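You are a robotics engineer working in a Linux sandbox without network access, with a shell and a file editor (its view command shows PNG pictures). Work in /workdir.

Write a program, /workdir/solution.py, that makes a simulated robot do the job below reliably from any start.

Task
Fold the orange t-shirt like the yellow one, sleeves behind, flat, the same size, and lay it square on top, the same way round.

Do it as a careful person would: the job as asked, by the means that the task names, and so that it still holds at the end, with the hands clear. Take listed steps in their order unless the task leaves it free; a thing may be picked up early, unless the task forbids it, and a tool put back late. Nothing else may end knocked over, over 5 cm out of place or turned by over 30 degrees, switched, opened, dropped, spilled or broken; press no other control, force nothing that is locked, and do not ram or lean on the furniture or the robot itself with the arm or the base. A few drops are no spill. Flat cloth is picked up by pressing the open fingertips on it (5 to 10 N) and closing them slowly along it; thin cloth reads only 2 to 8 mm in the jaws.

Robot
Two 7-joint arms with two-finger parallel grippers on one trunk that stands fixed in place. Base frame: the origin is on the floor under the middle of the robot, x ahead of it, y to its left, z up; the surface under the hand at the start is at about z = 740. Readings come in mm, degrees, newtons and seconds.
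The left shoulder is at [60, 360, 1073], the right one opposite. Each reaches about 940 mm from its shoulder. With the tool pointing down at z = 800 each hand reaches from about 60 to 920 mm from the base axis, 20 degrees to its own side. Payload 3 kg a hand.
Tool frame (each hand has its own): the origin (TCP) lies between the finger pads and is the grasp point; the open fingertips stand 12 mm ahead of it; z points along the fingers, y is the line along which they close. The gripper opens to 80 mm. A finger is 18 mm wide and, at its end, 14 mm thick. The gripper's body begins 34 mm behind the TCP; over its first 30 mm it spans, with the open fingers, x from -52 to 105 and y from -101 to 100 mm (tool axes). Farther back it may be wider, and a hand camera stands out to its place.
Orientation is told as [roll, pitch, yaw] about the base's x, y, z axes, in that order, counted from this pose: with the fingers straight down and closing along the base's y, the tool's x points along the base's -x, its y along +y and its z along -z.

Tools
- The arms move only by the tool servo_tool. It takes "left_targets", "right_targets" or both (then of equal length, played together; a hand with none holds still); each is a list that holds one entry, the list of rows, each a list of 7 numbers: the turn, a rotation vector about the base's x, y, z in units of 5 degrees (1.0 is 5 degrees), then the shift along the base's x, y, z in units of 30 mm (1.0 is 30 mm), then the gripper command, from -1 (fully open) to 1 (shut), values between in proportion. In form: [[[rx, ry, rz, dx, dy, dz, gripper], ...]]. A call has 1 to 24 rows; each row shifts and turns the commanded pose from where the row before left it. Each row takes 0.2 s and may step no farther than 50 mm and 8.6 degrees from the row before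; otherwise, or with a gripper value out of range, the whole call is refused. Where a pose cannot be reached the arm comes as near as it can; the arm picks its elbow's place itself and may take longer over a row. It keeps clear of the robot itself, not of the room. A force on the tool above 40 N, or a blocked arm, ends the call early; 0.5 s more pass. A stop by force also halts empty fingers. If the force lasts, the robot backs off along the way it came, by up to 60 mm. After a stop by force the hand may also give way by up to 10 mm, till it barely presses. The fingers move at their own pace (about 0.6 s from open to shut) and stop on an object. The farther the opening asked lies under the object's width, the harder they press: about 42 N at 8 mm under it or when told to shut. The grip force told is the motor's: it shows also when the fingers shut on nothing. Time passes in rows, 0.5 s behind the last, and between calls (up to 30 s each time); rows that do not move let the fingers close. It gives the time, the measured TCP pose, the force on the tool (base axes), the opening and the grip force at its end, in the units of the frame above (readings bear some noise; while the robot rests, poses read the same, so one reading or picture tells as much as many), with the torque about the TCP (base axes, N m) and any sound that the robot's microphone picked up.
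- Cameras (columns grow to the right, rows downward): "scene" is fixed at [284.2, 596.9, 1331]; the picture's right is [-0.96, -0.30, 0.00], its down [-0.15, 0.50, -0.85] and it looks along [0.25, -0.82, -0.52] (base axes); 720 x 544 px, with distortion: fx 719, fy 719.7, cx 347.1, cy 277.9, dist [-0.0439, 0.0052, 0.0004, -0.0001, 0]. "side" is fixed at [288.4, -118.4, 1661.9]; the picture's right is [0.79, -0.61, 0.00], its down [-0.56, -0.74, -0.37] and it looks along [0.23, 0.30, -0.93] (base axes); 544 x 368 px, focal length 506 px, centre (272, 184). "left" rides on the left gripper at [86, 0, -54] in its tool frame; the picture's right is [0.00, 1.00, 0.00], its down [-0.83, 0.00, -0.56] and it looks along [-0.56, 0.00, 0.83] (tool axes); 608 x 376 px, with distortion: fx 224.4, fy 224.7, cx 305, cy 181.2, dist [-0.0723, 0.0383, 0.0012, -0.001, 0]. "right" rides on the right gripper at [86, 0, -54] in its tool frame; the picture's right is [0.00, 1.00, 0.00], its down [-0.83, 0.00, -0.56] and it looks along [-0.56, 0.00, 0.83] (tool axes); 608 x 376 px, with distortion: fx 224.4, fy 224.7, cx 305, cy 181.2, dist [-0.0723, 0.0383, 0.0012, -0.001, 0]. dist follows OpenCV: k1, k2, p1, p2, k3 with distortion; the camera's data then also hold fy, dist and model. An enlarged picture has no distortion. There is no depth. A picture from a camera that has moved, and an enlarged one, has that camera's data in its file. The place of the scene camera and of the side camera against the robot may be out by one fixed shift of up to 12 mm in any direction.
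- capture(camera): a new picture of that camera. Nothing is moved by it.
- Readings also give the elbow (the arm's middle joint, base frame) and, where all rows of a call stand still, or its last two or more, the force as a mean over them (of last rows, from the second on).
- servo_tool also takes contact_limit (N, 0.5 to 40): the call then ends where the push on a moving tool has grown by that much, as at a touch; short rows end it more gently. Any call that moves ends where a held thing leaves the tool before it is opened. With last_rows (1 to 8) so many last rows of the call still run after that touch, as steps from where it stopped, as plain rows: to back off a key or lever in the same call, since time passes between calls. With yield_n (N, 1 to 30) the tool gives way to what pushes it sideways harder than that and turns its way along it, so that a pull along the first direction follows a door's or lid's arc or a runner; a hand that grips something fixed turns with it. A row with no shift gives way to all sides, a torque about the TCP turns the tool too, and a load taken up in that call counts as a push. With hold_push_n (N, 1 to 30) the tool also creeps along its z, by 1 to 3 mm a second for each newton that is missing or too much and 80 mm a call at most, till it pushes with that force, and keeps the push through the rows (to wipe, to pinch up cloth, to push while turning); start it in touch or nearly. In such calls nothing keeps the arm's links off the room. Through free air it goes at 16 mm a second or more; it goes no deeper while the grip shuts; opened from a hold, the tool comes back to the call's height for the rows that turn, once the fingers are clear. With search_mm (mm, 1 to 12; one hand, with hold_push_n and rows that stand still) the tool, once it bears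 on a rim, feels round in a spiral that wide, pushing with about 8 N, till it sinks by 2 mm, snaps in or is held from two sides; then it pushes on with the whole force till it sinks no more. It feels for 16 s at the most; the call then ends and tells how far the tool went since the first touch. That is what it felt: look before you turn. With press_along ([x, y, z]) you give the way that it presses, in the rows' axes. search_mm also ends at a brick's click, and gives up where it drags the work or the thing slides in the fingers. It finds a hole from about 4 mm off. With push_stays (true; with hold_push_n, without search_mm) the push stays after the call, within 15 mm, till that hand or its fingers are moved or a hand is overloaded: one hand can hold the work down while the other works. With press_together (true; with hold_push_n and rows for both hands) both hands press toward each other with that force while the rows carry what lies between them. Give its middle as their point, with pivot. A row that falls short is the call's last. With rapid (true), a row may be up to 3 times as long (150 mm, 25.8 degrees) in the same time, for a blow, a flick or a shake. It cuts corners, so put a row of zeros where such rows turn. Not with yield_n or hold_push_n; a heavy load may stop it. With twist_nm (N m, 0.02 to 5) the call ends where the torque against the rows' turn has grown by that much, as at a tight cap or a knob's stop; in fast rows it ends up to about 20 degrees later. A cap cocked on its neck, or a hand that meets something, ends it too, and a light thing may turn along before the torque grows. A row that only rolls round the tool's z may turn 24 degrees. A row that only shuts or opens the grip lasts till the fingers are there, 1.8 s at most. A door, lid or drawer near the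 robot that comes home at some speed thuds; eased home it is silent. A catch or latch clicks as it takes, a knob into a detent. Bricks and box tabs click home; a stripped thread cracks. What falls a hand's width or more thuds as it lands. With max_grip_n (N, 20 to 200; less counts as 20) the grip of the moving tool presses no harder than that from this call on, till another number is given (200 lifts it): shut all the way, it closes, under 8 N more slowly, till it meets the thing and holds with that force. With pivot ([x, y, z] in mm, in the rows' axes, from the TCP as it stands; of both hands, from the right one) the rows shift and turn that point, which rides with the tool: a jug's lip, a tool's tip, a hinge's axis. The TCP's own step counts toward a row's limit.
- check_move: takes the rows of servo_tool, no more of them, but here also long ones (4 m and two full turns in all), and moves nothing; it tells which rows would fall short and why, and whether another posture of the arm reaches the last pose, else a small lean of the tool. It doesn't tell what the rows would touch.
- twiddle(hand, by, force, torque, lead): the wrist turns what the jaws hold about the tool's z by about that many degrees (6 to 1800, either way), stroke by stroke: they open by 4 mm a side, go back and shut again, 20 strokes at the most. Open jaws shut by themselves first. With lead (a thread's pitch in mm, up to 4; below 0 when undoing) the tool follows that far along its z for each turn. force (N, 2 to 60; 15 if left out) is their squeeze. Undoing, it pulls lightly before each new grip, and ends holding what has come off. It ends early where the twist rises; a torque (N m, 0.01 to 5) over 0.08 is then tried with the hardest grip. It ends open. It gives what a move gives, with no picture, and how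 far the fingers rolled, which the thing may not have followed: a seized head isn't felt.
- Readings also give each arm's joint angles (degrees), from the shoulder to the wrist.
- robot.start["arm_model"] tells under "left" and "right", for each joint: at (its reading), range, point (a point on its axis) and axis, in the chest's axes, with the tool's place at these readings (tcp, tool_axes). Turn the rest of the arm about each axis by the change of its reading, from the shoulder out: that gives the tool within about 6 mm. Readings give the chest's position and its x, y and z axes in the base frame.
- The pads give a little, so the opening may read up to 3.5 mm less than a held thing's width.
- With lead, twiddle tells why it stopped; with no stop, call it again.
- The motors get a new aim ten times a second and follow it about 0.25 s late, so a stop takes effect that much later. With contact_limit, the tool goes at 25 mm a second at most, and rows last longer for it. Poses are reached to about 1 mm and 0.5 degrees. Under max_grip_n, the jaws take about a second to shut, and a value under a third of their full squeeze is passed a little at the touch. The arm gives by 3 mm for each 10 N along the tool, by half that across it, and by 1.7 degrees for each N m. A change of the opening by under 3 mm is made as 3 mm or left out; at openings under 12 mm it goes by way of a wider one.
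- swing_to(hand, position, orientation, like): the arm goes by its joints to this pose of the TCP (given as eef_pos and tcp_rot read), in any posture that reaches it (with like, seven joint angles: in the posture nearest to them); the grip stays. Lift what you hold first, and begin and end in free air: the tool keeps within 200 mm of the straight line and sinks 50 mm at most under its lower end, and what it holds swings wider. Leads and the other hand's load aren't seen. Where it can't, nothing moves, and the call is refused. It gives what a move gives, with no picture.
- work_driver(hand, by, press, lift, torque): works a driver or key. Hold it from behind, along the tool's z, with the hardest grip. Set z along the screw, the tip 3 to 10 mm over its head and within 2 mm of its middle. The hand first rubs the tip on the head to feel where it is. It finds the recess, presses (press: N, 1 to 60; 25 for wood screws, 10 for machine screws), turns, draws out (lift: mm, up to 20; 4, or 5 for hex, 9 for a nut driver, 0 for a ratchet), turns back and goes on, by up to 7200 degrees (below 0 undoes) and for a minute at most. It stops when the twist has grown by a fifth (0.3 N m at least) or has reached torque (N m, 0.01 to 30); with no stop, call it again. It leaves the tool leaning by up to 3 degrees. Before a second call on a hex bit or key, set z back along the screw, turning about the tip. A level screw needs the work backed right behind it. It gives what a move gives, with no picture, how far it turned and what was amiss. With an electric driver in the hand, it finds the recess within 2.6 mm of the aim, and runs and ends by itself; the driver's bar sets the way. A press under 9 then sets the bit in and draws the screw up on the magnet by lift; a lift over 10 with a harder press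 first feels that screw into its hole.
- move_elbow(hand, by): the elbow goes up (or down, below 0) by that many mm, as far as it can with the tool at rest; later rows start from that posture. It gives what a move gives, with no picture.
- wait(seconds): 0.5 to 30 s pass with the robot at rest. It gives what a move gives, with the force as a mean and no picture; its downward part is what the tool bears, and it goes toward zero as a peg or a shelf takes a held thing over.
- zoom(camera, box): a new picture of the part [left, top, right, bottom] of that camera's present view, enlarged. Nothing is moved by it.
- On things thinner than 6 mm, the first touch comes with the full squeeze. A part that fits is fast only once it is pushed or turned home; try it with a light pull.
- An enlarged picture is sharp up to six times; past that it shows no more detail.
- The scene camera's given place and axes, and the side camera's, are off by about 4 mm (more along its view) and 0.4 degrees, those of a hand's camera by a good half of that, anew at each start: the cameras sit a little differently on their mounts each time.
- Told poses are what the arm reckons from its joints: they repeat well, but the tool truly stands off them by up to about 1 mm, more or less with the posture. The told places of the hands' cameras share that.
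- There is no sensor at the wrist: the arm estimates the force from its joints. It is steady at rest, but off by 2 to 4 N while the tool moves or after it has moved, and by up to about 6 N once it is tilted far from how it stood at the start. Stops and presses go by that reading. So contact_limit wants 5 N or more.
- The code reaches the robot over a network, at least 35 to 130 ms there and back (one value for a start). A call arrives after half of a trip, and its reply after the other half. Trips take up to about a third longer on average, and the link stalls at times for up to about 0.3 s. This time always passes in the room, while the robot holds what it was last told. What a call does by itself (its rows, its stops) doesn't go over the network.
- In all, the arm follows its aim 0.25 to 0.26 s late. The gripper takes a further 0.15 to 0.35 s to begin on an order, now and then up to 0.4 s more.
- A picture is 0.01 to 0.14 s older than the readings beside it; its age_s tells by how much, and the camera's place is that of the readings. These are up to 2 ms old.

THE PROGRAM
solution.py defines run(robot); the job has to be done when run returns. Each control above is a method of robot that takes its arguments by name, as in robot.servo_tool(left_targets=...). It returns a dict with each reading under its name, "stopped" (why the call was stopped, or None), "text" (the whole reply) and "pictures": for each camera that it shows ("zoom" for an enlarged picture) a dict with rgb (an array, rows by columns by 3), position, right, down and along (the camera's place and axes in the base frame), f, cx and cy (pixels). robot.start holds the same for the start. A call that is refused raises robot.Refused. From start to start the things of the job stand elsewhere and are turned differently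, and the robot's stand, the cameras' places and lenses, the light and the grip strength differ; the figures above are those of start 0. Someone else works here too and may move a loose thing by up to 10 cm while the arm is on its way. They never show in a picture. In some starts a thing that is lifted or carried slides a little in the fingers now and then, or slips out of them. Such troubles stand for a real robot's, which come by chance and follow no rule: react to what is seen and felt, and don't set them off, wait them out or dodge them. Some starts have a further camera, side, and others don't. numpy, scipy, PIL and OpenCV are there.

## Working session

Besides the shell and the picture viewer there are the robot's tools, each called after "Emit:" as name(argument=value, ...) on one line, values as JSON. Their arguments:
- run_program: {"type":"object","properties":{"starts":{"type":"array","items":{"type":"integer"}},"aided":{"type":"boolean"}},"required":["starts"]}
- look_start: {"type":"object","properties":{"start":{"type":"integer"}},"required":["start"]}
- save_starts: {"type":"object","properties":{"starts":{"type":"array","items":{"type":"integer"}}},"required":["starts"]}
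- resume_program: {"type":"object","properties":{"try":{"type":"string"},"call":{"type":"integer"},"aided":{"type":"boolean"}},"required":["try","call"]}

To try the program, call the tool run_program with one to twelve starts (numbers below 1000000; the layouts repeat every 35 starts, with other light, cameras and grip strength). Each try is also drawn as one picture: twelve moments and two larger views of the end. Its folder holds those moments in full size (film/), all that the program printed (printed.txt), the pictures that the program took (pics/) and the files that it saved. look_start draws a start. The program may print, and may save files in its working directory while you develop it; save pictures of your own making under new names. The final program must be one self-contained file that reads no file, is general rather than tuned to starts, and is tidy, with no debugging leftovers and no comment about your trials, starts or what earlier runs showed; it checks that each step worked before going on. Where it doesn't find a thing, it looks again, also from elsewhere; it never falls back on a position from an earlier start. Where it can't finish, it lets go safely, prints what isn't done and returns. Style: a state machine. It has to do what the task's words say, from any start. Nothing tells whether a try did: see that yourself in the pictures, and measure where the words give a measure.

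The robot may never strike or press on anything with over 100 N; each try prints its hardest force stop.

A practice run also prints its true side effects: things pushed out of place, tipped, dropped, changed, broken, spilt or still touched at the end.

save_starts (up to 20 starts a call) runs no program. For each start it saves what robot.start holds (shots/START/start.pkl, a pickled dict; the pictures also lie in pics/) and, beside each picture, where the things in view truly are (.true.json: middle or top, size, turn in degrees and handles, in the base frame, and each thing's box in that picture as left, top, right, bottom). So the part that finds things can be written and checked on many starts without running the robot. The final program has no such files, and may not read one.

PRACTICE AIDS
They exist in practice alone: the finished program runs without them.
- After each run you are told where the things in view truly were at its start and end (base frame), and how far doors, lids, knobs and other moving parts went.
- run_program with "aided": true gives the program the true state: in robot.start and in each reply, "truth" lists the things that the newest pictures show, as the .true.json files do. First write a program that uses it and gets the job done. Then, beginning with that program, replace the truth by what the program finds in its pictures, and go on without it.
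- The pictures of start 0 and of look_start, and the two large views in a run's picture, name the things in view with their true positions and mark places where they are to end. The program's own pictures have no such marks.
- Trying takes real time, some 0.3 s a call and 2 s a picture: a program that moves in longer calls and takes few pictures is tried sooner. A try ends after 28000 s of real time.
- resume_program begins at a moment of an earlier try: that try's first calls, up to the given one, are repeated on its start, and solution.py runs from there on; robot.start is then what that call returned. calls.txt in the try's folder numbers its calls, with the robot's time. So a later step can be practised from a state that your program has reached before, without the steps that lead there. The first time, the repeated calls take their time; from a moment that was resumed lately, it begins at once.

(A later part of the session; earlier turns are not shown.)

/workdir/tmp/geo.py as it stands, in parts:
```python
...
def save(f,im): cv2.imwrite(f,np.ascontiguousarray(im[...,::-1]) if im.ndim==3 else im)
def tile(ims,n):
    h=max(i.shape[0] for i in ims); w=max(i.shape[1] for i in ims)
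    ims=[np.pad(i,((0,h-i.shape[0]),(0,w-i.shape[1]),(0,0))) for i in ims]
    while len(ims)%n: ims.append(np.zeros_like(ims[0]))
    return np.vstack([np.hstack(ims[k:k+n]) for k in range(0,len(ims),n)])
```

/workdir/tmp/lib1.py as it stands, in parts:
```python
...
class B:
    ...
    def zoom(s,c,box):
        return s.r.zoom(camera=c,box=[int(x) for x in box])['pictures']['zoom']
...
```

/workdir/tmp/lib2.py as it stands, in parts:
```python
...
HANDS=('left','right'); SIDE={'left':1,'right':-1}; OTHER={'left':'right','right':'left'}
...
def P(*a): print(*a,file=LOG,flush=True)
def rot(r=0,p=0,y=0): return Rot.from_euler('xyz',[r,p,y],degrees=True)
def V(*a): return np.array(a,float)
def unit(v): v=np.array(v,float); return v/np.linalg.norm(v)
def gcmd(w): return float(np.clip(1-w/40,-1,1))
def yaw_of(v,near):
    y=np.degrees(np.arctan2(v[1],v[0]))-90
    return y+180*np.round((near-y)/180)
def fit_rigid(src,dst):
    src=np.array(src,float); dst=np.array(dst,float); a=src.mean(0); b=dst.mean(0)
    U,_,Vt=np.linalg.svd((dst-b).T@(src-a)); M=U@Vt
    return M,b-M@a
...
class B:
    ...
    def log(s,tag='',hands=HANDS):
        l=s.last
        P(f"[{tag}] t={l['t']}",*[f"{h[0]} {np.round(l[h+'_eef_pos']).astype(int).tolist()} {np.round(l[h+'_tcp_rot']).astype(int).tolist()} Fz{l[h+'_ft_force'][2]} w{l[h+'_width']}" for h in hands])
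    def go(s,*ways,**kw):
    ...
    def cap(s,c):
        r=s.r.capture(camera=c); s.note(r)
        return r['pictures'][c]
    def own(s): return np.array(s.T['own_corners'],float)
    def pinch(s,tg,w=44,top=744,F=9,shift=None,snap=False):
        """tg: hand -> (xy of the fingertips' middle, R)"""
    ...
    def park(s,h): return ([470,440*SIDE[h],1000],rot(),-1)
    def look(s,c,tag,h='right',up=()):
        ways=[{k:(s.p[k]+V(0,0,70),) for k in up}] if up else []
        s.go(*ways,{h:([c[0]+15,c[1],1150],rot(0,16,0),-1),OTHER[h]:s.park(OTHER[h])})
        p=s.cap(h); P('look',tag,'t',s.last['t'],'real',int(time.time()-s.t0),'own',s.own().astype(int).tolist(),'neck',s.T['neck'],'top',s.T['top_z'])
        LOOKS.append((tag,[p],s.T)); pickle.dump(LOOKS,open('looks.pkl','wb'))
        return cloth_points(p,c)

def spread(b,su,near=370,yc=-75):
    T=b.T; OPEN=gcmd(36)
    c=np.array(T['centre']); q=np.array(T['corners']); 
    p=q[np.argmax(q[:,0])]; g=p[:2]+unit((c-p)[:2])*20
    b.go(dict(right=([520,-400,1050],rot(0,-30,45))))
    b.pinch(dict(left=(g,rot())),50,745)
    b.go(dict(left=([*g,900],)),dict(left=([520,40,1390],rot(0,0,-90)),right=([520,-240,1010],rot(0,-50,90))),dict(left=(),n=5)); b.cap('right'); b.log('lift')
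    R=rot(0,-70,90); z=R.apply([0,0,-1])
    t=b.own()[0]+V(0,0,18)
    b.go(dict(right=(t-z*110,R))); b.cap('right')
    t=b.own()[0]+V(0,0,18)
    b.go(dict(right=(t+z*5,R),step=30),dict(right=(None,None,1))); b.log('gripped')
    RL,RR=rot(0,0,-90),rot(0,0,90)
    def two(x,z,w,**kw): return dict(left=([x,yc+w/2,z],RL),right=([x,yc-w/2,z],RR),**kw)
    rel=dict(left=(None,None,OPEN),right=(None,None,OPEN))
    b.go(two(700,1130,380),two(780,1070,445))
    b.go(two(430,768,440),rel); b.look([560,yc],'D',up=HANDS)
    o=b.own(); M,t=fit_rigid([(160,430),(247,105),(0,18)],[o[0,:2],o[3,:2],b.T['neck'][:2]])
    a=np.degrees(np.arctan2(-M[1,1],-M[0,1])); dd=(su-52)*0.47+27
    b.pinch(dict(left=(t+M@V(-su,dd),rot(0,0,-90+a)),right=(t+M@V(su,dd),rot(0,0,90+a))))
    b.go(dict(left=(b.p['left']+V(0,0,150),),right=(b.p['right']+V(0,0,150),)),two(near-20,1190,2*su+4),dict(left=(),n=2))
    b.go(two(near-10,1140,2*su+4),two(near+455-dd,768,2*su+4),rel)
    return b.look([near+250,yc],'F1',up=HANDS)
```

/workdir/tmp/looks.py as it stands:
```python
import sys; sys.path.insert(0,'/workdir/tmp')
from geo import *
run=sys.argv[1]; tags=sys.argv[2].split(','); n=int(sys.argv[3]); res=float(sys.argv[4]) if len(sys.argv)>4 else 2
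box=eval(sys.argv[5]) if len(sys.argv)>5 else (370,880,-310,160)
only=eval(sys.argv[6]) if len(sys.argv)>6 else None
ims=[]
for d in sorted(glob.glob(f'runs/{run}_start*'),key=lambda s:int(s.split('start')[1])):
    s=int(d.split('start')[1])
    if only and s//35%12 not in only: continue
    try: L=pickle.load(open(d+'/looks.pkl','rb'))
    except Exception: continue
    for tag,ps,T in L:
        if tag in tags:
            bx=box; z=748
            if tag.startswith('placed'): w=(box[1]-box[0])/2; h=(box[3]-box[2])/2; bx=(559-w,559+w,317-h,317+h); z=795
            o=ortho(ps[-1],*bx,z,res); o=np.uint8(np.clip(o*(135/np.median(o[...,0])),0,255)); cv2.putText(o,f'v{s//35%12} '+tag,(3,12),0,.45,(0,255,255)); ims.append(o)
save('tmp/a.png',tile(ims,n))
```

View /workdir/tmp/a.png

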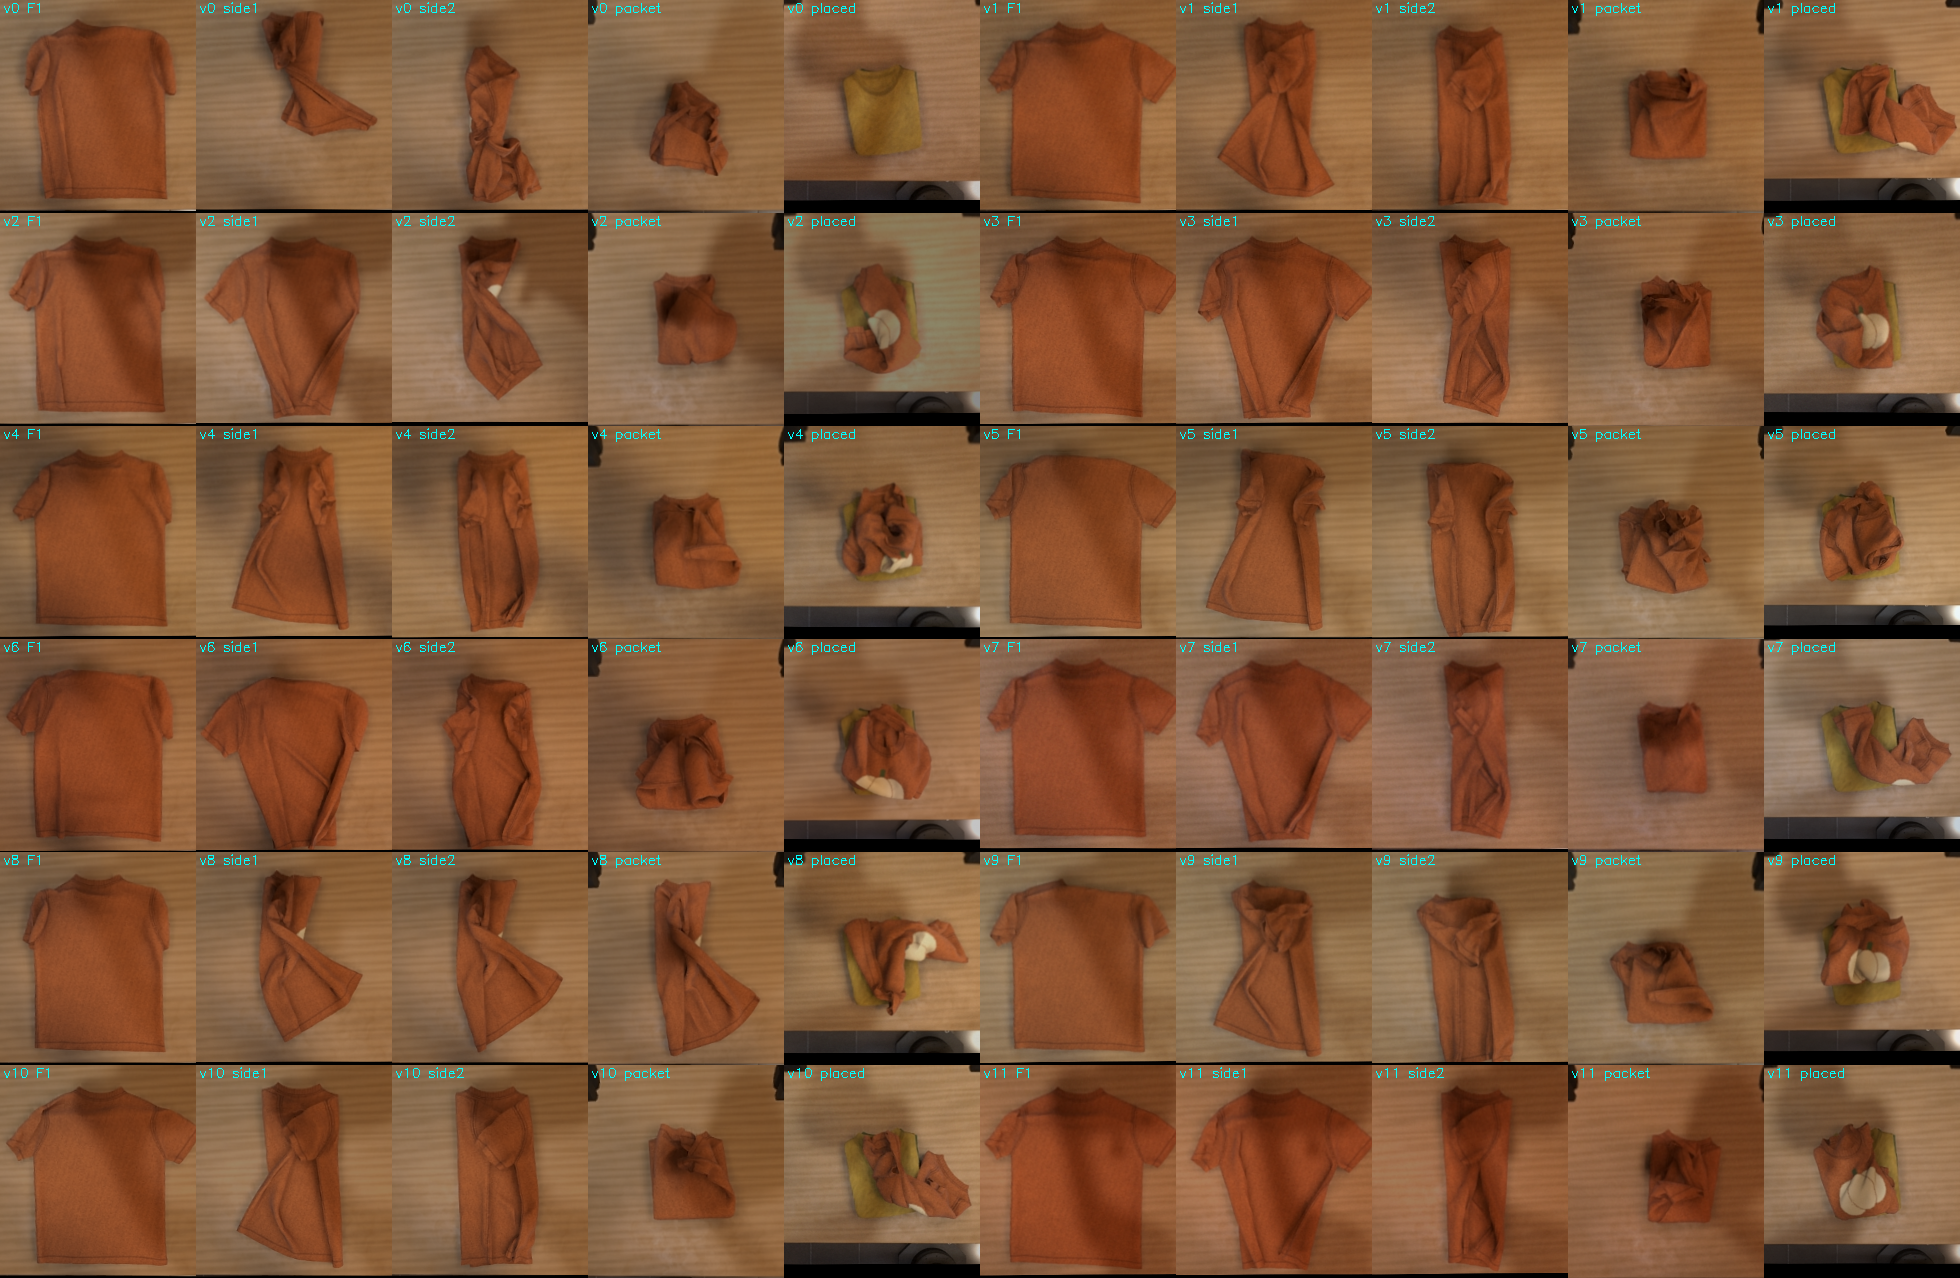

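```bash
cd /workdir; python3 tmp/looks.py 009 F1,side1,side2,packet 4 1.1 '(370,880,-320,170)' '[1,10]'; cp tmp/a.png tmp/b.png; cut -c1-150 runs/009_start39/log.txt | tail -32; python3 - <<'E'
import sys; sys.path.insert(0,'tmp')
from geo import *
ims=[]
for s in (39,74,109,144,179,319,354,389):
    fs=sorted(glob.glob(f'runs/009_start{s}/pics/*_right.png')); ims.append(cv2.imread(fs[-1])[::-1,::-1,::-1][:, 100:500])
save('tmp/a.png',tile(ims,4))
E
```

```text
[down] t=5.0 l [612, -49, 757] [0, 0, 0] Fz7.2 w49.9
[pinched] t=6.9 l [612, -49, 757] [0, 0, 0] Fz7.6 w6.2
[lift] t=11.5 l [520, 40, 1390] [3, -2, -90] Fz-0.7 w5.3 r [520, -240, 1010] [0, -50, 90] Fz0.6 w80.0
[gripped] t=16.9 l [520, 40, 1390] [3, -2, -90] Fz-1.0 w5.3 r [493, 24, 945] [0, -70, 90] Fz-0.1 w2.5
look D t 26.6 real 400 own [[413, -297, 744], [593, -70, 749], [426, 155, 760], [707, -146, 742]] neck [625.0, 94.0, 742.0] top 784.0
[down] t=32.8 l [501, 164, 754] [0, 0, -50] Fz12.0 w44.2 r [670, -33, 754] [0, 0, 130] Fz9.6 w44.2
[pinched] t=38.4 l [501, 163, 754] [0, 0, -50] Fz10.9 w6.2 r [670, -34, 754] [0, 0, 130] Fz8.6 w4.1
look F1 t 49.6 real 618 own [[389, -226, 743], [409, 86, 752], [695, 93, 752], [717, -309, 741]] neck [815.0, -77.0, 743.0] top 772.0
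tip [213.86635913 146.61640811]
[down] t=53.9 l [703, 122, 756] [0, 0, -1] Fz10.6 w43.5
[pinched] t=55.8 l [704, 120, 756] [0, -1, -1] Fz10.4 w4.1
tip [-237.80047095  123.0139801 ]
[down] t=67.6 r [720, -296, 754] [0, 0, -1] Fz9.0 w43.9
[pinched] t=69.6 r [720, -296, 754] [0, 0, -1] Fz5.6 w2.8
look side1 t 76.0 real 791 own [[435, -220, 743], [499, 62, 752], [733, -131, 744], [728, -48, 767]] neck [825.0, -85.0, 742.0] top 776.0
corner [133.66377051 336.29388378]
[down] t=80.2 l [513, 47, 754] [0, 0, -1] Fz8.3 w39.3
[pinched] t=81.6 l [513, 45, 754] [0, 0, -1] Fz8.5 w2.8
corner [-161.50598294  403.33727756]
[down] t=90.5 r [444, -218, 754] [1, 0, -1] Fz11.3 w39.8
[pinched] t=91.6 r [445, -216, 754] [0, 0, -1] Fz10.4 w2.1
look side2 t 97.4 real 911 own [[402, -103, 760], [397, -52, 755], [718, -123, 745], [679, -30, 766]] neck [808.0, -73.0, 742.0] top 773.0
hem d 439.20960322154 neck d 28.863846700455095
[down] t=104.1 l [415, -8, 759] [1, -28, -91] Fz8.8 w47.8 r [415, -134, 759] [-1, -28, 89] Fz9.1 w47.6
[pinched] t=107.0 l [415, -8, 759] [1, -28, -91] Fz7.9 w6.4 r [416, -134, 759] [0, -28, 89] Fz9.4 w5.1
look packet t 121.5 real 1132 own [[713, -116, 758], [706, -73, 745], [605, -116, 744], [566, -24, 757]] neck [693.0, -63.0, 742.0] top 800.0
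packet d 123.1533834391398 333.1909576558153
[down] t=130.5 l [681, -77, 760] [0, 0, -91] Fz9.8 w70.2
[pinched] t=133.3 l [682, -78, 760] [0, 0, -91] Fz8.0 w6.9
[over] t=142.2 l [445, 300, 1018] [0, 0, 98] Fz0.4 w5.1 r [481, -150, 963] [0, -45, 70] Fz0.0 w80.0
look placed t 150.1 real 1432 own [[493, 372, 783], [643, 313, 815], [472, 148, 746], [541, 207, 788]] neck [566.0, 117.0, 742.0] top 830.0
{'name': 'orange t-shirt', 'centre': [526.0, 225.0, 781.0], 'corners': [[496.0, 376.0, 793.0], [441.0, 128.0, 757.0], [539.0, 70.0, 742.0], [642.0, 33
```

View /workdir/tmp/b.png

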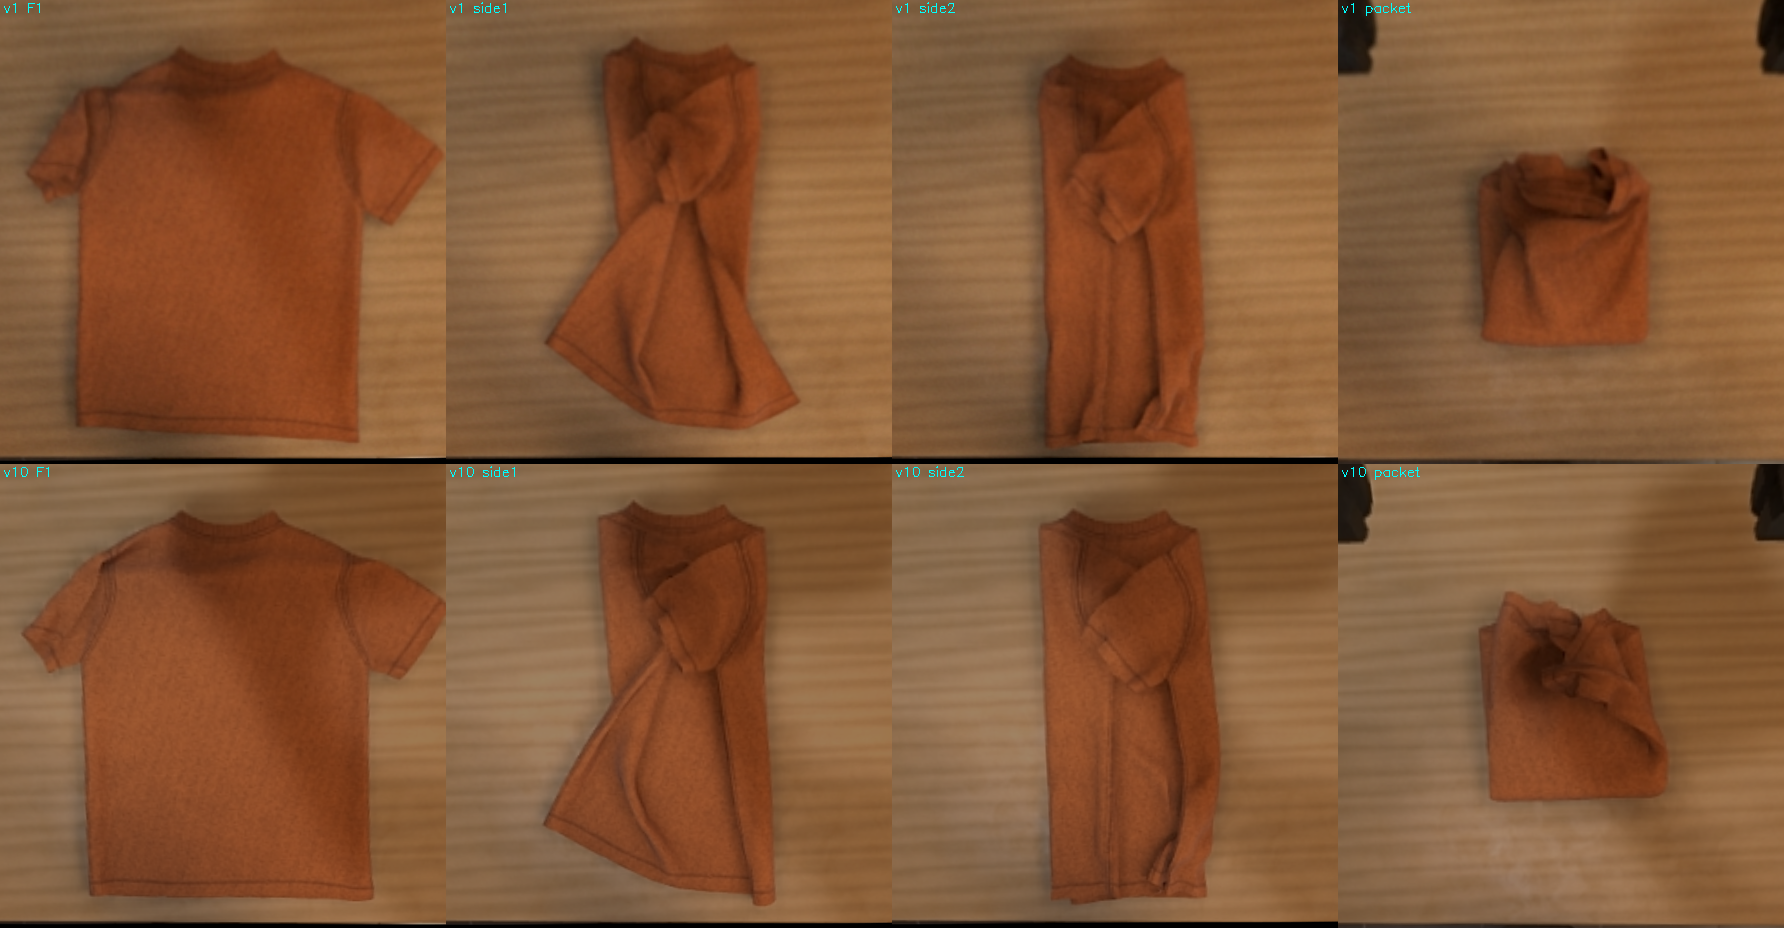

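View /workdir/tmp/a.png

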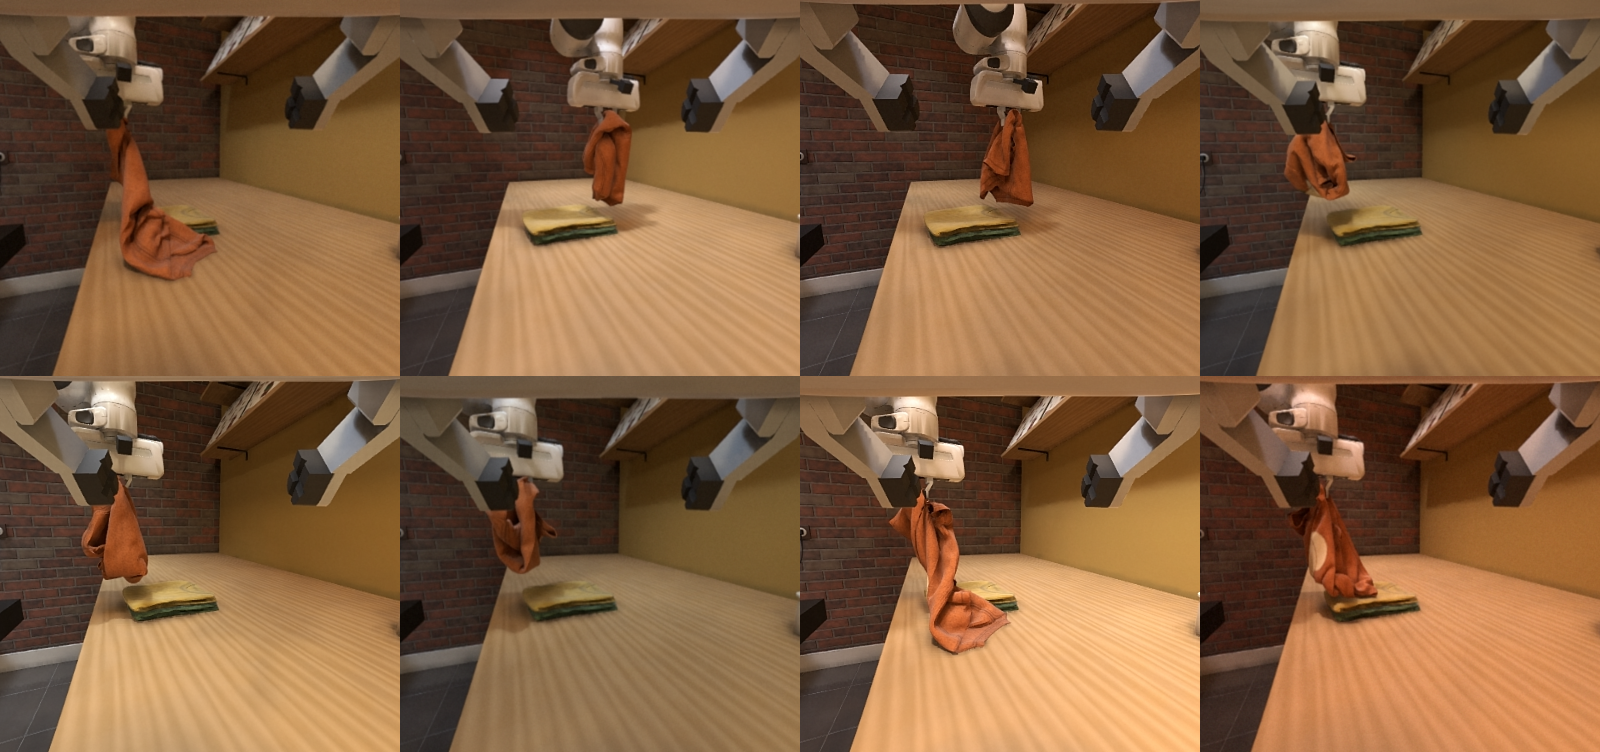

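```bash
cd /workdir; for s in 109 389; do grep -B2 -A1 -m1 '!!' runs/009_start$s/log.txt | cut -c1-170; grep -B2 'joint 1' runs/009_start$s/log.txt | cut -c1-120; done
python3 - <<'E'
s=open('tmp/lib2.py').read()
s=s[:s.index('def spread(')]
s+='''
def spread(b,su,inset,near=370,yc=-75):
    T=b.T; OPEN=gcmd(36)
    c=np.array(T['centre']); q=np.array(T['corners']); 
    p=q[np.argmax(q[:,0])]; g=p[:2]+unit((c-p)[:2])*20
    b.go(dict(left=([520,400,1050],rot(0,-30,-45))))
    b.pinch(dict(right=(g,rot())),50,745)
    b.go(dict(right=([*g,900],)),dict(right=([520,-120,1390],rot(0,0,90)),left=([520,160,1010],rot(0,-50,-90))),dict(left=(),n=5)); b.cap('left'); b.log('lift')
    R=rot(0,-70,-90); z=R.apply([0,0,-1])
    t=b.own()[0]+V(0,0,18)
    b.go(dict(left=(t-z*110,R))); b.cap('left')
    t=b.own()[0]+V(0,0,18)
    b.go(dict(left=(t+z*5,R),step=30),dict(left=(None,None,1))); b.log('gripped')
    RL,RR=rot(0,0,-90),rot(0,0,90)
    def two(x,z,w,**kw): return dict(left=([x,yc+w/2,z],RL),right=([x,yc-w/2,z],RR),**kw)
    rel=dict(left=(None,None,OPEN),right=(None,None,OPEN))
    b.go(two(700,1130,380),two(780,1070,445))
    b.go(two(430,768,440),rel); b.look([560,yc],'D',up=HANDS)
    o=b.own(); M,t=fit_rigid([(160,430),(247,105),(0,18)],[o[0,:2],o[3,:2],b.T['neck'][:2]])
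    a=np.degrees(np.arctan2(-M[1,1],-M[0,1])); dd=(su-52)*0.47+inset
    b.pinch(dict(left=(t+M@V(su,dd),rot(0,0,-90+a)),right=(t+M@V(-su,dd),rot(0,0,90+a))),44 if inset>20 else 38)
    b.go(dict(left=(b.p['left']+V(0,0,150),),right=(b.p['right']+V(0,0,150),)),two(620,1190,2*su+4),two(near+470,1190,2*su+4),dict(left=(),n=2))
    b.go(two(near+475,1140,2*su+4),two(near+25+dd,768,2*su+4),rel)
    return b.look([near+250,yc],'F1',up=HANDS)
'''
open('tmp/lib2.py','w').write(s)
E
cat > tmp/x10.py <<'E'
#    su inset E  gu gd  w  over step
VAR=[(140,27,1,70,45,44,25,30),(140,14,1,70,45,44,25,30),(150,27,1,62,50,44,25,30),(150,14,1,70,36,44,25,30),(165,27,1,70,45,44,0,30),(165,14,1,70,45,44,40,45),
     (140,20,1,76,45,36,25,20),(150,20,1,70,55,56,25,30),(150,27,4,66,55,70,0,30),(140,14,4,66,45,60,0,30),(150,20,4,66,60,80,0,30),(150,20,2,66,25,60,0,30)]
def run(robot):
    b=B(robot)
    var=int(re.search(r'start(\d+)',os.getcwd()).group(1))//35%12
    su,inset,E,gu,gd,gw,over,step=VAR[var]; P(var,VAR[var])
    pts=spread(b,su,inset); C=[610,-75]
    o=b.own(); nk=V(*b.T['neck'][:2]); hm=(o[0,:2]+o[1,:2])/2; d=unit(hm-nk); u=V(-d[1],d[0]); top=hm-d*428
    def W(q): return top+u*q[0]+d*q[1]
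    def UD(p): return np.stack([(p[...,:2]-top)@u,(p[...,:2]-top)@d],-1)
    def fold(h,g,cd,e,w=44,k=.8):
        cw=u*cd[0]+d*cd[1]
        b.go({OTHER[h]:b.park(OTHER[h]),h:([*W(g),900],rot(0,0,yaw_of(cw,0)),gcmd(w))})
        b.pinch({h:(W(g),rot(0,0,yaw_of(cw,0)))},w)
        g=UD(b.p[h]); r=np.linalg.norm(e-g)/2
        b.go(*[{h:([*W(g+(e-g)*(1-np.cos(np.radians(ph)))/2),757+k*r*np.sin(np.radians(ph))+14*ph/180],),'step':30} for ph in (45,90,135,180)],{h:(None,None,gcmd(26))},{h:([*W(e+unit(e-g)*22),776],)},{h:([*W(e+unit(e-g)*25),850],)})
    def sleeve(s,pts):
        q=UD(pts); q=q[q[:,1]<225]; h='left' if s>0 else 'right'
        tip=q[np.argmax(q@V(s,.1))]; P('tip',tip)
        g=tip+V(-s*17,2); L=np.linalg.norm(g-V(s*132,38))-30; fold(h,g,V(s,0),V(s*56,38)+unit(V(-s*1,.75))*L,k=.7)
    def hem(s,pts):
        c=UD(b.own()[0 if s>0 else 1]); h='left' if s>0 else 'right'; P('corner',c)
        if s*c[0]>100: fold(h,c+V(-s*14,-16),V(s,0),V(s*48,412),w=40)
    sleeve(-1,pts); sleeve(1,pts); pts=b.look(C,'side1')
    hem(-1,pts); hem(1,pts); pts=b.look(C,'side2')
    q=UD(pts); hd=np.max(q[abs(q[:,0])<10,1]); cd=np.min(q[abs(q[:,0])<60,1]); m=q[(q[:,1]>cd+40)&(q[:,1]<cd+90),0]; um=(m.min()+m.max())/2; P('hem d',hd,'collar d',cd,'u',m.min(),m.max())
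    def RR(h,a,t=20): return rot(0,0,a-90*SIDE[h])*rot(0,-t,0)
    a=np.degrees(np.arctan2(d[1],d[0]))
    def pair(uu,dd,z,**kw): return {**{h:([*W(V(um+SIDE[h]*uu,dd)),z],RR(h,a)) for h in HANDS},**kw}
    def grab(uu,dd,w,top,F=9):
        b.go(pair(130,dd,900)); b.pinch({h:(W(V(um+SIDE[h]*uu,dd)),RR(h,a)) for h in HANDS},w,top,F)
    def grip(w): return {h:(None,None,gcmd(w)) for h in HANDS}
    Y=b.Y; ya=Y['yaw']+90; pd=V(np.cos(np.radians(ya)),np.sin(np.radians(ya))); pu=V(-pd[1],pd[0]); pc=V(*Y['centre'][:2])
    def on(s,z,uu=gu+2,**kw): return {**{h:([*(pc+pd*s+pu*SIDE[h]*uu),z],RR(h,ya,20 if h=='left' else 40)) for h in HANDS},**kw}
    if E==1:
        grab(gu,cd+gd,gw,750); Lh=hd-cd-gd-gw/2+12
        b.go(pair(gu+2,cd+gd+60,880),pair(gu+2,cd+gd+200,1080),pair(gu+2,cd+gd+260,782+Lh+50),on(60,782+Lh+40),on(92,782+Lh+30,step=20),dict(left=(),n=5)); b.log('over'); b.cap('scene'); b.cap('side')
        b.go(on(92,782+Lh-4,step=15),on(-112-over,782+Lh-200-over,step=step)); b.cap('scene'); b.cap('side'); b.cap('left'); b.cap('right')
        e=114-gd-gw/2+12
        b.go(on(-60,782+Lh-215,step=step),on(10,890,step=step),on(e,822,step=step),on(e+3,812),grip(36)); b.log('laid')
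    else:
        grab(64,hd-22,48,748); g=hd-22; e=cd+20+40; r=(g-e)/2
        b.go(*[pair(66,g+(e-g)*(1-np.cos(np.radians(ph)))/2,765+.85*r*np.sin(np.radians(ph))+14*ph/180,step=40) for ph in (30,60,90,120,150,180)],grip(30),pair(66,e-25,788),pair(130,e-25,880))
        pts=b.look([520,-75],'packet'); q=UD(pts); m=q[abs(q[:,0]-um)<60,1]; P('packet d',m.min(),m.max())
        if E==4:
            grab(gu,m.min()+gd,gw,762,13); Lh=m.max()-m.min()-gd-gw/2+12; e=114-gd-gw/2+12
            b.go(pair(gu+2,m.min()+gd+40,860),pair(gu+2,m.min()+gd+150,782+Lh+50),on(-108,782+Lh+40),dict(left=(),n=4)); b.log('over'); b.cap('scene'); b.cap('side')
            b.go(on(-108,782+Lh,step=20),on(e,825,step=step),on(e+3,815),grip(40))
        else:
            grab(gu,m.max()-gd,gw,762,13); Lh=m.max()-m.min()-gd; e=-114+gd
            b.go(pair(gu+2,m.max()-gd-40,860),pair(gu+2,m.max()-gd-150,782+Lh+50),on(110,782+Lh+40),dict(left=(),n=4)); b.log('over'); b.cap('scene'); b.cap('side')
            b.go(on(110,782+Lh,step=20),on(e,825,step=step),on(e-3,815),grip(40))
    sg=-1 if E==2 else 1
    b.go(on(e+sg*25,822),on(e+sg*30,880,uu=gu+30))
    b.go(dict(right=([480,-50,1000],rot(0,0,45))))
    b.look(pc,'placed','left'); b.r.zoom(camera='left',box=[170,20,440,220]); P(b.T)
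E
cat tmp/lib2.py tmp/x10.py > solution.py; python3 -c "import ast;ast.parse(open('solution.py').read())"
```

```text
[pinched] t=58.2 l [426, 51, 754] [0, 0, 0] Fz8.2 w2.7
corner [-153.  444.]
!! ['stops so far: 1, the hardest at 40 N', 'stopped in row 1 (right hand): the force on the tool passed its limit at 40 N (the readings are from after the stop); the com
!! ['stops so far: 2, the hardest at 40 N', 'stopped in row 1 (right hand): the force on the tool passed its limit at 40 N (the readings are from after the stop); the com
[down] t=98.3 r [707, -296, 754] [0, 0, 0] Fz8.6 w43.7
[pinched] t=100.9 r [708, -280, 754] [0, 0, 0] Fz8.8 w2.3
!! ['right hand out of reach, approached as far as the arm can: row 14 (row 14: joint 1, 2 at its end (1 is at the shoul
look side2 t 103.2 real 969 own [[434, -82, 750], [435, -68, 757], [728, -147, 749], [725, -41, 769]] neck [816.0, -92.0, 742.0] top 780.0
hem d 432.00445708336383 neck d 22.071881658743433
!! ['stops so far: 1, the hardest at 40 N', 'stopped in row 1 (left hand): the force on the tool passed its limit at 40 N (the readings are from after the stop); the comm
[down] t=110.0 l [425, -7, 755] [0, -28, -91] Fz9.8 w48.3 r [424, -134, 758] [0, -28, 90] Fz9.1 w47.9
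```

Emit:
run_program(starts=[4,39,74,109,144,179,214,249,284,319,354,389], aided=true)

```text
start 4: the program ran to its end; ended at 93 s after 57 calls; force stops 0; side effects: none; picture: runs/010_start4/film.png
truly, at the start (base frame, mm): orange t-shirt middle [546.0, -100.0, 768.0], its own corners (two of the hem, then the upper outer ends) [[538.0, -57.0, 742.0], [543.0, -127.0, 741.0], [605.0, -62.0, 751.0], [557.0, -21.0, 741.0]], the middle of its top edge [566.0, -37.0, 754.0], 19% lying open; folded yellow t-shirt middle [559.0, 317.0, 771.0], turned -82.0 degrees; folded green t-shirt middle [572.0, 316.0, 750.0], turned -85.0 degrees
truly, at the end (base frame, mm): orange t-shirt middle [555.0, -168.0, 756.0], its own corners (two of the hem, then the upper outer ends) [[464.0, 75.0, 754.0], [585.0, -84.0, 742.0], [620.0, -260.0, 761.0], [615.0, -239.0, 750.0]], the middle of its top edge [673.0, -248.0, 742.0], 29% lying open

start 39: the program ran to its end; ended at 103 s after 56 calls; force stops 0; side effects: none; picture: runs/010_start39/film.png
truly, at the start (base frame, mm): orange t-shirt middle [546.0, -100.0, 768.0], its own corners (two of the hem, then the upper outer ends) [[538.0, -57.0, 742.0], [543.0, -127.0, 741.0], [605.0, -62.0, 751.0], [557.0, -21.0, 741.0]], the middle of its top edge [566.0, -37.0, 754.0], 19% lying open; folded yellow t-shirt middle [559.0, 317.0, 771.0], turned -82.0 degrees; folded green t-shirt middle [572.0, 316.0, 750.0], turned -85.0 degrees
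truly, at the end (base frame, mm): orange t-shirt middle [578.0, -165.0, 754.0], its own corners (two of the hem, then the upper outer ends) [[490.0, 60.0, 744.0], [601.0, -80.0, 742.0], [699.0, -236.0, 766.0], [662.0, -227.0, 750.0]], the middle of its top edge [712.0, -241.0, 742.0], 32% lying open

start 74: the program ran to its end; ended at 147 s after 59 calls; force stops 0; side effects: none; picture: runs/010_start74/film.png
truly, at the start (base frame, mm): orange t-shirt middle [546.0, -100.0, 768.0], its own corners (two of the hem, then the upper outer ends) [[538.0, -57.0, 742.0], [543.0, -127.0, 741.0], [605.0, -62.0, 751.0], [557.0, -21.0, 741.0]], the middle of its top edge [566.0, -37.0, 754.0], 19% lying open; folded yellow t-shirt middle [559.0, 317.0, 771.0], turned -82.0 degrees; folded green t-shirt middle [572.0, 316.0, 750.0], turned -85.0 degrees
truly, at the end (base frame, mm): orange t-shirt middle [609.0, 324.0, 806.0], its own corners (two of the hem, then the upper outer ends) [[696.0, 388.0, 800.0], [686.0, 291.0, 762.0], [588.0, 336.0, 850.0], [659.0, 330.0, 822.0]], the middle of its top edge [598.0, 322.0, 806.0], 18% lying open; folded yellow t-shirt middle [559.0, 317.0, 771.0], turned -82.0 degrees; folded green t-shirt middle [572.0, 316.0, 750.0], turned -85.0 degrees

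start 109: the program ran to its end; ended at 124 s after 55 calls; force stops 0; side effects: none; picture: runs/010_start109/film.png
truly, at the start (base frame, mm): orange t-shirt middle [546.0, -100.0, 768.0], its own corners (two of the hem, then the upper outer ends) [[538.0, -57.0, 742.0], [543.0, -127.0, 741.0], [605.0, -62.0, 751.0], [557.0, -21.0, 741.0]], the middle of its top edge [566.0, -37.0, 754.0], 19% lying open; folded yellow t-shirt middle [559.0, 317.0, 771.0], turned -82.0 degrees; folded green t-shirt middle [572.0, 316.0, 750.0], turned -85.0 degrees
truly, at the end (base frame, mm): orange t-shirt middle [607.0, 324.0, 798.0], its own corners (two of the hem, then the upper outer ends) [[684.0, 354.0, 749.0], [733.0, 293.0, 758.0], [602.0, 343.0, 817.0], [563.0, 354.0, 797.0]], the middle of its top edge [596.0, 326.0, 826.0], 22% lying open; folded yellow t-shirt middle [559.0, 317.0, 771.0], turned -82.0 degrees; folded green t-shirt middle [572.0, 316.0, 750.0], turned -85.0 degrees

start 144: the program ran to its end; ended at 135 s after 62 calls; force stops 0; side effects: none; picture: runs/010_start144/film.png
truly, at the start (base frame, mm): orange t-shirt middle [546.0, -100.0, 768.0], its own corners (two of the hem, then the upper outer ends) [[538.0, -57.0, 742.0], [543.0, -127.0, 741.0], [605.0, -62.0, 751.0], [557.0, -21.0, 741.0]], the middle of its top edge [566.0, -37.0, 754.0], 19% lying open; folded yellow t-shirt middle [559.0, 317.0, 771.0], turned -82.0 degrees; folded green t-shirt middle [572.0, 316.0, 750.0], turned -85.0 degrees
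truly, at the end (base frame, mm): orange t-shirt middle [617.0, 332.0, 799.0], its own corners (two of the hem, then the upper outer ends) [[699.0, 330.0, 756.0], [710.0, 292.0, 754.0], [608.0, 340.0, 812.0], [688.0, 321.0, 803.0]], the middle of its top edge [578.0, 324.0, 799.0], 19% lying open; folded yellow t-shirt middle [559.0, 317.0, 771.0], turned -82.0 degrees; folded green t-shirt middle [572.0, 316.0, 750.0], turned -85.0 degrees

start 179: the program ran to its end; ended at 119 s after 57 calls; force stops 0; side effects: none; picture: runs/010_start179/film.png
truly, at the start (base frame, mm): orange t-shirt middle [546.0, -100.0, 768.0], its own corners (two of the hem, then the upper outer ends) [[538.0, -57.0, 742.0], [543.0, -127.0, 741.0], [605.0, -62.0, 751.0], [557.0, -21.0, 741.0]], the middle of its top edge [566.0, -37.0, 754.0], 19% lying open; folded yellow t-shirt middle [559.0, 317.0, 771.0], turned -82.0 degrees; folded green t-shirt middle [572.0, 316.0, 750.0], turned -85.0 degrees
truly, at the end (base frame, mm): orange t-shirt middle [651.0, 58.0, 760.0], its own corners (two of the hem, then the upper outer ends) [[779.0, 39.0, 742.0], [722.0, -17.0, 741.0], [812.0, 17.0, 750.0], [541.0, 104.0, 741.0]], the middle of its top edge [615.0, 104.0, 741.0], 27% lying open; folded yellow t-shirt middle [570.0, 355.0, 771.0], turned -95.0 degrees; folded green t-shirt middle [577.0, 327.0, 750.0], turned -89.0 degrees

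start 214: the program ran to its end; ended at 105 s after 57 calls; force stops 0; side effects: none; picture: runs/010_start214/film.png
truly, at the start (base frame, mm): orange t-shirt middle [546.0, -100.0, 768.0], its own corners (two of the hem, then the upper outer ends) [[538.0, -57.0, 742.0], [543.0, -127.0, 741.0], [605.0, -62.0, 751.0], [557.0, -21.0, 741.0]], the middle of its top edge [566.0, -37.0, 754.0], 19% lying open; folded yellow t-shirt middle [559.0, 317.0, 771.0], turned -82.0 degrees; folded green t-shirt middle [572.0, 316.0, 750.0], turned -85.0 degrees
truly, at the end (base frame, mm): orange t-shirt middle [556.0, -151.0, 757.0], its own corners (two of the hem, then the upper outer ends) [[531.0, 98.0, 744.0], [576.0, -73.0, 742.0], [643.0, -254.0, 754.0], [598.0, -223.0, 750.0]], the middle of its top edge [643.0, -247.0, 742.0], 29% lying open

start 249: the program ran to its end; ended at 138 s after 62 calls; force stops 0; side effects: none; picture: runs/010_start249/film.png
truly, at the start (base frame, mm): orange t-shirt middle [546.0, -100.0, 768.0], its own corners (two of the hem, then the upper outer ends) [[538.0, -57.0, 742.0], [543.0, -127.0, 741.0], [605.0, -62.0, 751.0], [557.0, -21.0, 741.0]], the middle of its top edge [566.0, -37.0, 754.0], 19% lying open; folded yellow t-shirt middle [559.0, 317.0, 771.0], turned -82.0 degrees; folded green t-shirt middle [572.0, 316.0, 750.0], turned -85.0 degrees
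truly, at the end (base frame, mm): orange t-shirt middle [605.0, 330.0, 800.0], its own corners (two of the hem, then the upper outer ends) [[696.0, 335.0, 770.0], [693.0, 290.0, 748.0], [591.0, 332.0, 833.0], [662.0, 333.0, 805.0]], the middle of its top edge [601.0, 320.0, 823.0], 22% lying open; folded yellow t-shirt middle [559.0, 317.0, 771.0], turned -82.0 degrees; folded green t-shirt middle [572.0, 316.0, 750.0], turned -85.0 degrees

start 284: the program ran to its end; ended at 148 s after 67 calls; force stops 1, the hardest at 40 N; side effects: none; picture: runs/010_start284/film.png
truly, at the start (base frame, mm): orange t-shirt middle [546.0, -100.0, 768.0], its own corners (two of the hem, then the upper outer ends) [[538.0, -57.0, 742.0], [543.0, -127.0, 741.0], [605.0, -62.0, 751.0], [557.0, -21.0, 741.0]], the middle of its top edge [566.0, -37.0, 754.0], 19% lying open; folded yellow t-shirt middle [559.0, 317.0, 771.0], turned -82.0 degrees; folded green t-shirt middle [572.0, 316.0, 750.0], turned -85.0 degrees
truly, at the end (base frame, mm): orange t-shirt middle [578.0, 328.0, 811.0], its own corners (two of the hem, then the upper outer ends) [[455.0, 358.0, 785.0], [491.0, 306.0, 783.0], [580.0, 346.0, 848.0], [661.0, 328.0, 831.0]], the middle of its top edge [618.0, 342.0, 796.0], 20% lying open; folded yellow t-shirt middle [559.0, 317.0, 771.0], turned -82.0 degrees; folded green t-shirt middle [572.0, 316.0, 750.0], turned -85.0 degrees

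start 319: the program ran to its end; ended at 112 s after 61 calls; force stops 0; side effects: none; picture: runs/010_start319/film.png
truly, at the start (base frame, mm): orange t-shirt middle [546.0, -100.0, 768.0], its own corners (two of the hem, then the upper outer ends) [[538.0, -57.0, 742.0], [543.0, -127.0, 741.0], [605.0, -62.0, 751.0], [557.0, -21.0, 741.0]], the middle of its top edge [566.0, -37.0, 754.0], 19% lying open; folded yellow t-shirt middle [559.0, 317.0, 771.0], turned -82.0 degrees; folded green t-shirt middle [572.0, 316.0, 750.0], turned -85.0 degrees
truly, at the end (base frame, mm): orange t-shirt middle [566.0, -165.0, 756.0], its own corners (two of the hem, then the upper outer ends) [[505.0, 78.0, 744.0], [600.0, -82.0, 742.0], [681.0, -257.0, 760.0], [639.0, -226.0, 753.0]], the middle of its top edge [679.0, -249.0, 742.0], 30% lying open; washing basket middle [1045.0, -155.0, 780.0], turned -90.0 degrees

start 354: the program ran to its end; ended at 146 s after 60 calls; force stops 1, the hardest at 40 N; side effects: none; picture: runs/010_start354/film.png
truly, at the start (base frame, mm): orange t-shirt middle [546.0, -100.0, 768.0], its own corners (two of the hem, then the upper outer ends) [[538.0, -57.0, 742.0], [543.0, -127.0, 741.0], [605.0, -62.0, 751.0], [557.0, -21.0, 741.0]], the middle of its top edge [566.0, -37.0, 754.0], 19% lying open; folded yellow t-shirt middle [559.0, 317.0, 771.0], turned -82.0 degrees; folded green t-shirt middle [572.0, 316.0, 750.0], turned -85.0 degrees
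truly, at the end (base frame, mm): orange t-shirt middle [572.0, 321.0, 805.0], its own corners (two of the hem, then the upper outer ends) [[471.0, 312.0, 784.0], [503.0, 310.0, 785.0], [654.0, 349.0, 820.0], [655.0, 288.0, 789.0]], the middle of its top edge [592.0, 331.0, 840.0], 23% lying open; folded yellow t-shirt middle [559.0, 317.0, 771.0], turned -82.0 degrees; folded green t-shirt middle [572.0, 316.0, 750.0], turned -85.0 degrees

start 389: the program ran to its end; ended at 150 s after 65 calls; force stops 1, the hardest at 40 N; side effects: none; picture: runs/010_start389/film.png
truly, at the start (base frame, mm): orange t-shirt middle [546.0, -100.0, 768.0], its own corners (two of the hem, then the upper outer ends) [[538.0, -57.0, 742.0], [543.0, -127.0, 741.0], [605.0, -62.0, 751.0], [557.0, -21.0, 741.0]], the middle of its top edge [566.0, -37.0, 754.0], 19% lying open; folded yellow t-shirt middle [559.0, 317.0, 771.0], turned -82.0 degrees; folded green t-shirt middle [572.0, 316.0, 750.0], turned -85.0 degrees
truly, at the end (base frame, mm): orange t-shirt middle [568.0, 360.0, 796.0], its own corners (two of the hem, then the upper outer ends) [[608.0, 454.0, 742.0], [574.0, 264.0, 783.0], [637.0, 225.0, 788.0], [590.0, 335.0, 797.0]], the middle of its top edge [605.0, 370.0, 783.0], 26% lying open; folded yellow t-shirt middle [559.0, 317.0, 771.0], turned -82.0 degrees; folded green t-shirt middle [572.0, 316.0, 750.0], turned -85.0 degrees
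```

```bash
cd /workdir; python3 tmp/looks.py 010 D,F1,side2,placed 8 2.4; cut -c1-190 runs/010_start4/log.txt | head -12;  grep -h '!!' runs/010_start{74,109,144,249,284}/log.txt | cut -c1-200
```

```text
0 (140, 27, 1, 70, 45, 44, 25, 30)
[down] t=5.1 r [612, -48, 756] [0, 0, 0] Fz8.2 w50.1
[pinched] t=6.7 r [612, -48, 756] [0, 0, 0] Fz7.9 w5.8
[lift] t=11.2 l [520, 161, 1010] [0, -50, -90] Fz-0.9 w80.0 r [520, -120, 1389] [0, 0, 90] Fz-1.2 w5.5
[gripped] t=17.3 l [565, -116, 946] [0, -70, -90] Fz-0.7 w2.5 r [520, -120, 1389] [0, 0, 90] Fz-1.0 w5.5
look D t 26.9 real 262 own [[410, 146, 748], [569, -77, 742], [407, -301, 750], [710, -13, 751]] neck [615.0, -253.0, 742.0] top 776.0
!! ['left hand out of reach, approached as far as the arm can: row 16 (row 16: the arm would meet the other arm; short by 18.0 mm and 4.0 degrees)']
[down] t=34.0 l [645, -71, 823] [7, 47, -116] Fz-0.9 w43.9 r [487, -309, 824] [0, 1, 45] Fz-0.3 w44.4
[pinched] t=35.7 l [645, -71, 823] [7, 47, -116] Fz-0.8 w0.0 r [487, -309, 824] [0, 1, 45] Fz-0.3 w0.0
look F1 t 47.2 real 295 own [[410, 146, 748], [569, -77, 742], [407, -301, 750], [710, -13, 751]] neck [615.0, -253.0, 742.0] top 777.0
tip [-142.94475973  224.30096793]
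[down] t=52.2 r [687, -100, 754] [0, 0, -66] Fz8.6 w44.2
!! ['left hand out of reach, approached as far as the arm can: row 11 (row 11: joint 1 at its end (1 is at the shoulder); short by 20.0 mm and 0.0 degrees)']
!! ['left hand out of reach, approached as far as the arm can: row 8 (row 8: joint 1, 2 at its end (1 is at the shoulder); short by 19.0 mm and 0.0 degrees)', 'stops so far: 1, the hardest at 40 N', '
!! ['left hand out of reach, approached as far as the arm can: row 5 (row 5: joint 1, 2 at its end (1 is at the shoulder); short by 4.0 mm and 8.0 degrees)', 'stops so far: 1, the hardest at 40 N']/workdir/tmp/looks.py:16: RuntimeWarning: divide by zero encountered in scalar divide
  o=ortho(ps[-1],*bx,z,res); o=np.uint8(np.clip(o*(135/np.median(o[...,0])),0,255)); cv2.putText(o,f'v{s//35%12} '+tag,(3,12),0,.45,(0,255,255)); ims.append(o)
/workdir/tmp/looks.py:16: RuntimeWarning: invalid value encountered in multiply
  o=ortho(ps[-1],*bx,z,res); o=np.uint8(np.clip(o*(135/np.median(o[...,0])),0,255)); cv2.putText(o,f'v{s//35%12} '+tag,(3,12),0,.45,(0,255,255)); ims.append(o)
/workdir/tmp/looks.py:16: RuntimeWarning: invalid value encountered in cast
  o=ortho(ps[-1],*bx,z,res); o=np.uint8(np.clip(o*(135/np.median(o[...,0])),0,255)); cv2.putText(o,f'v{s//35%12} '+tag,(3,12),0,.45,(0,255,255)); ims.append(o)
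```

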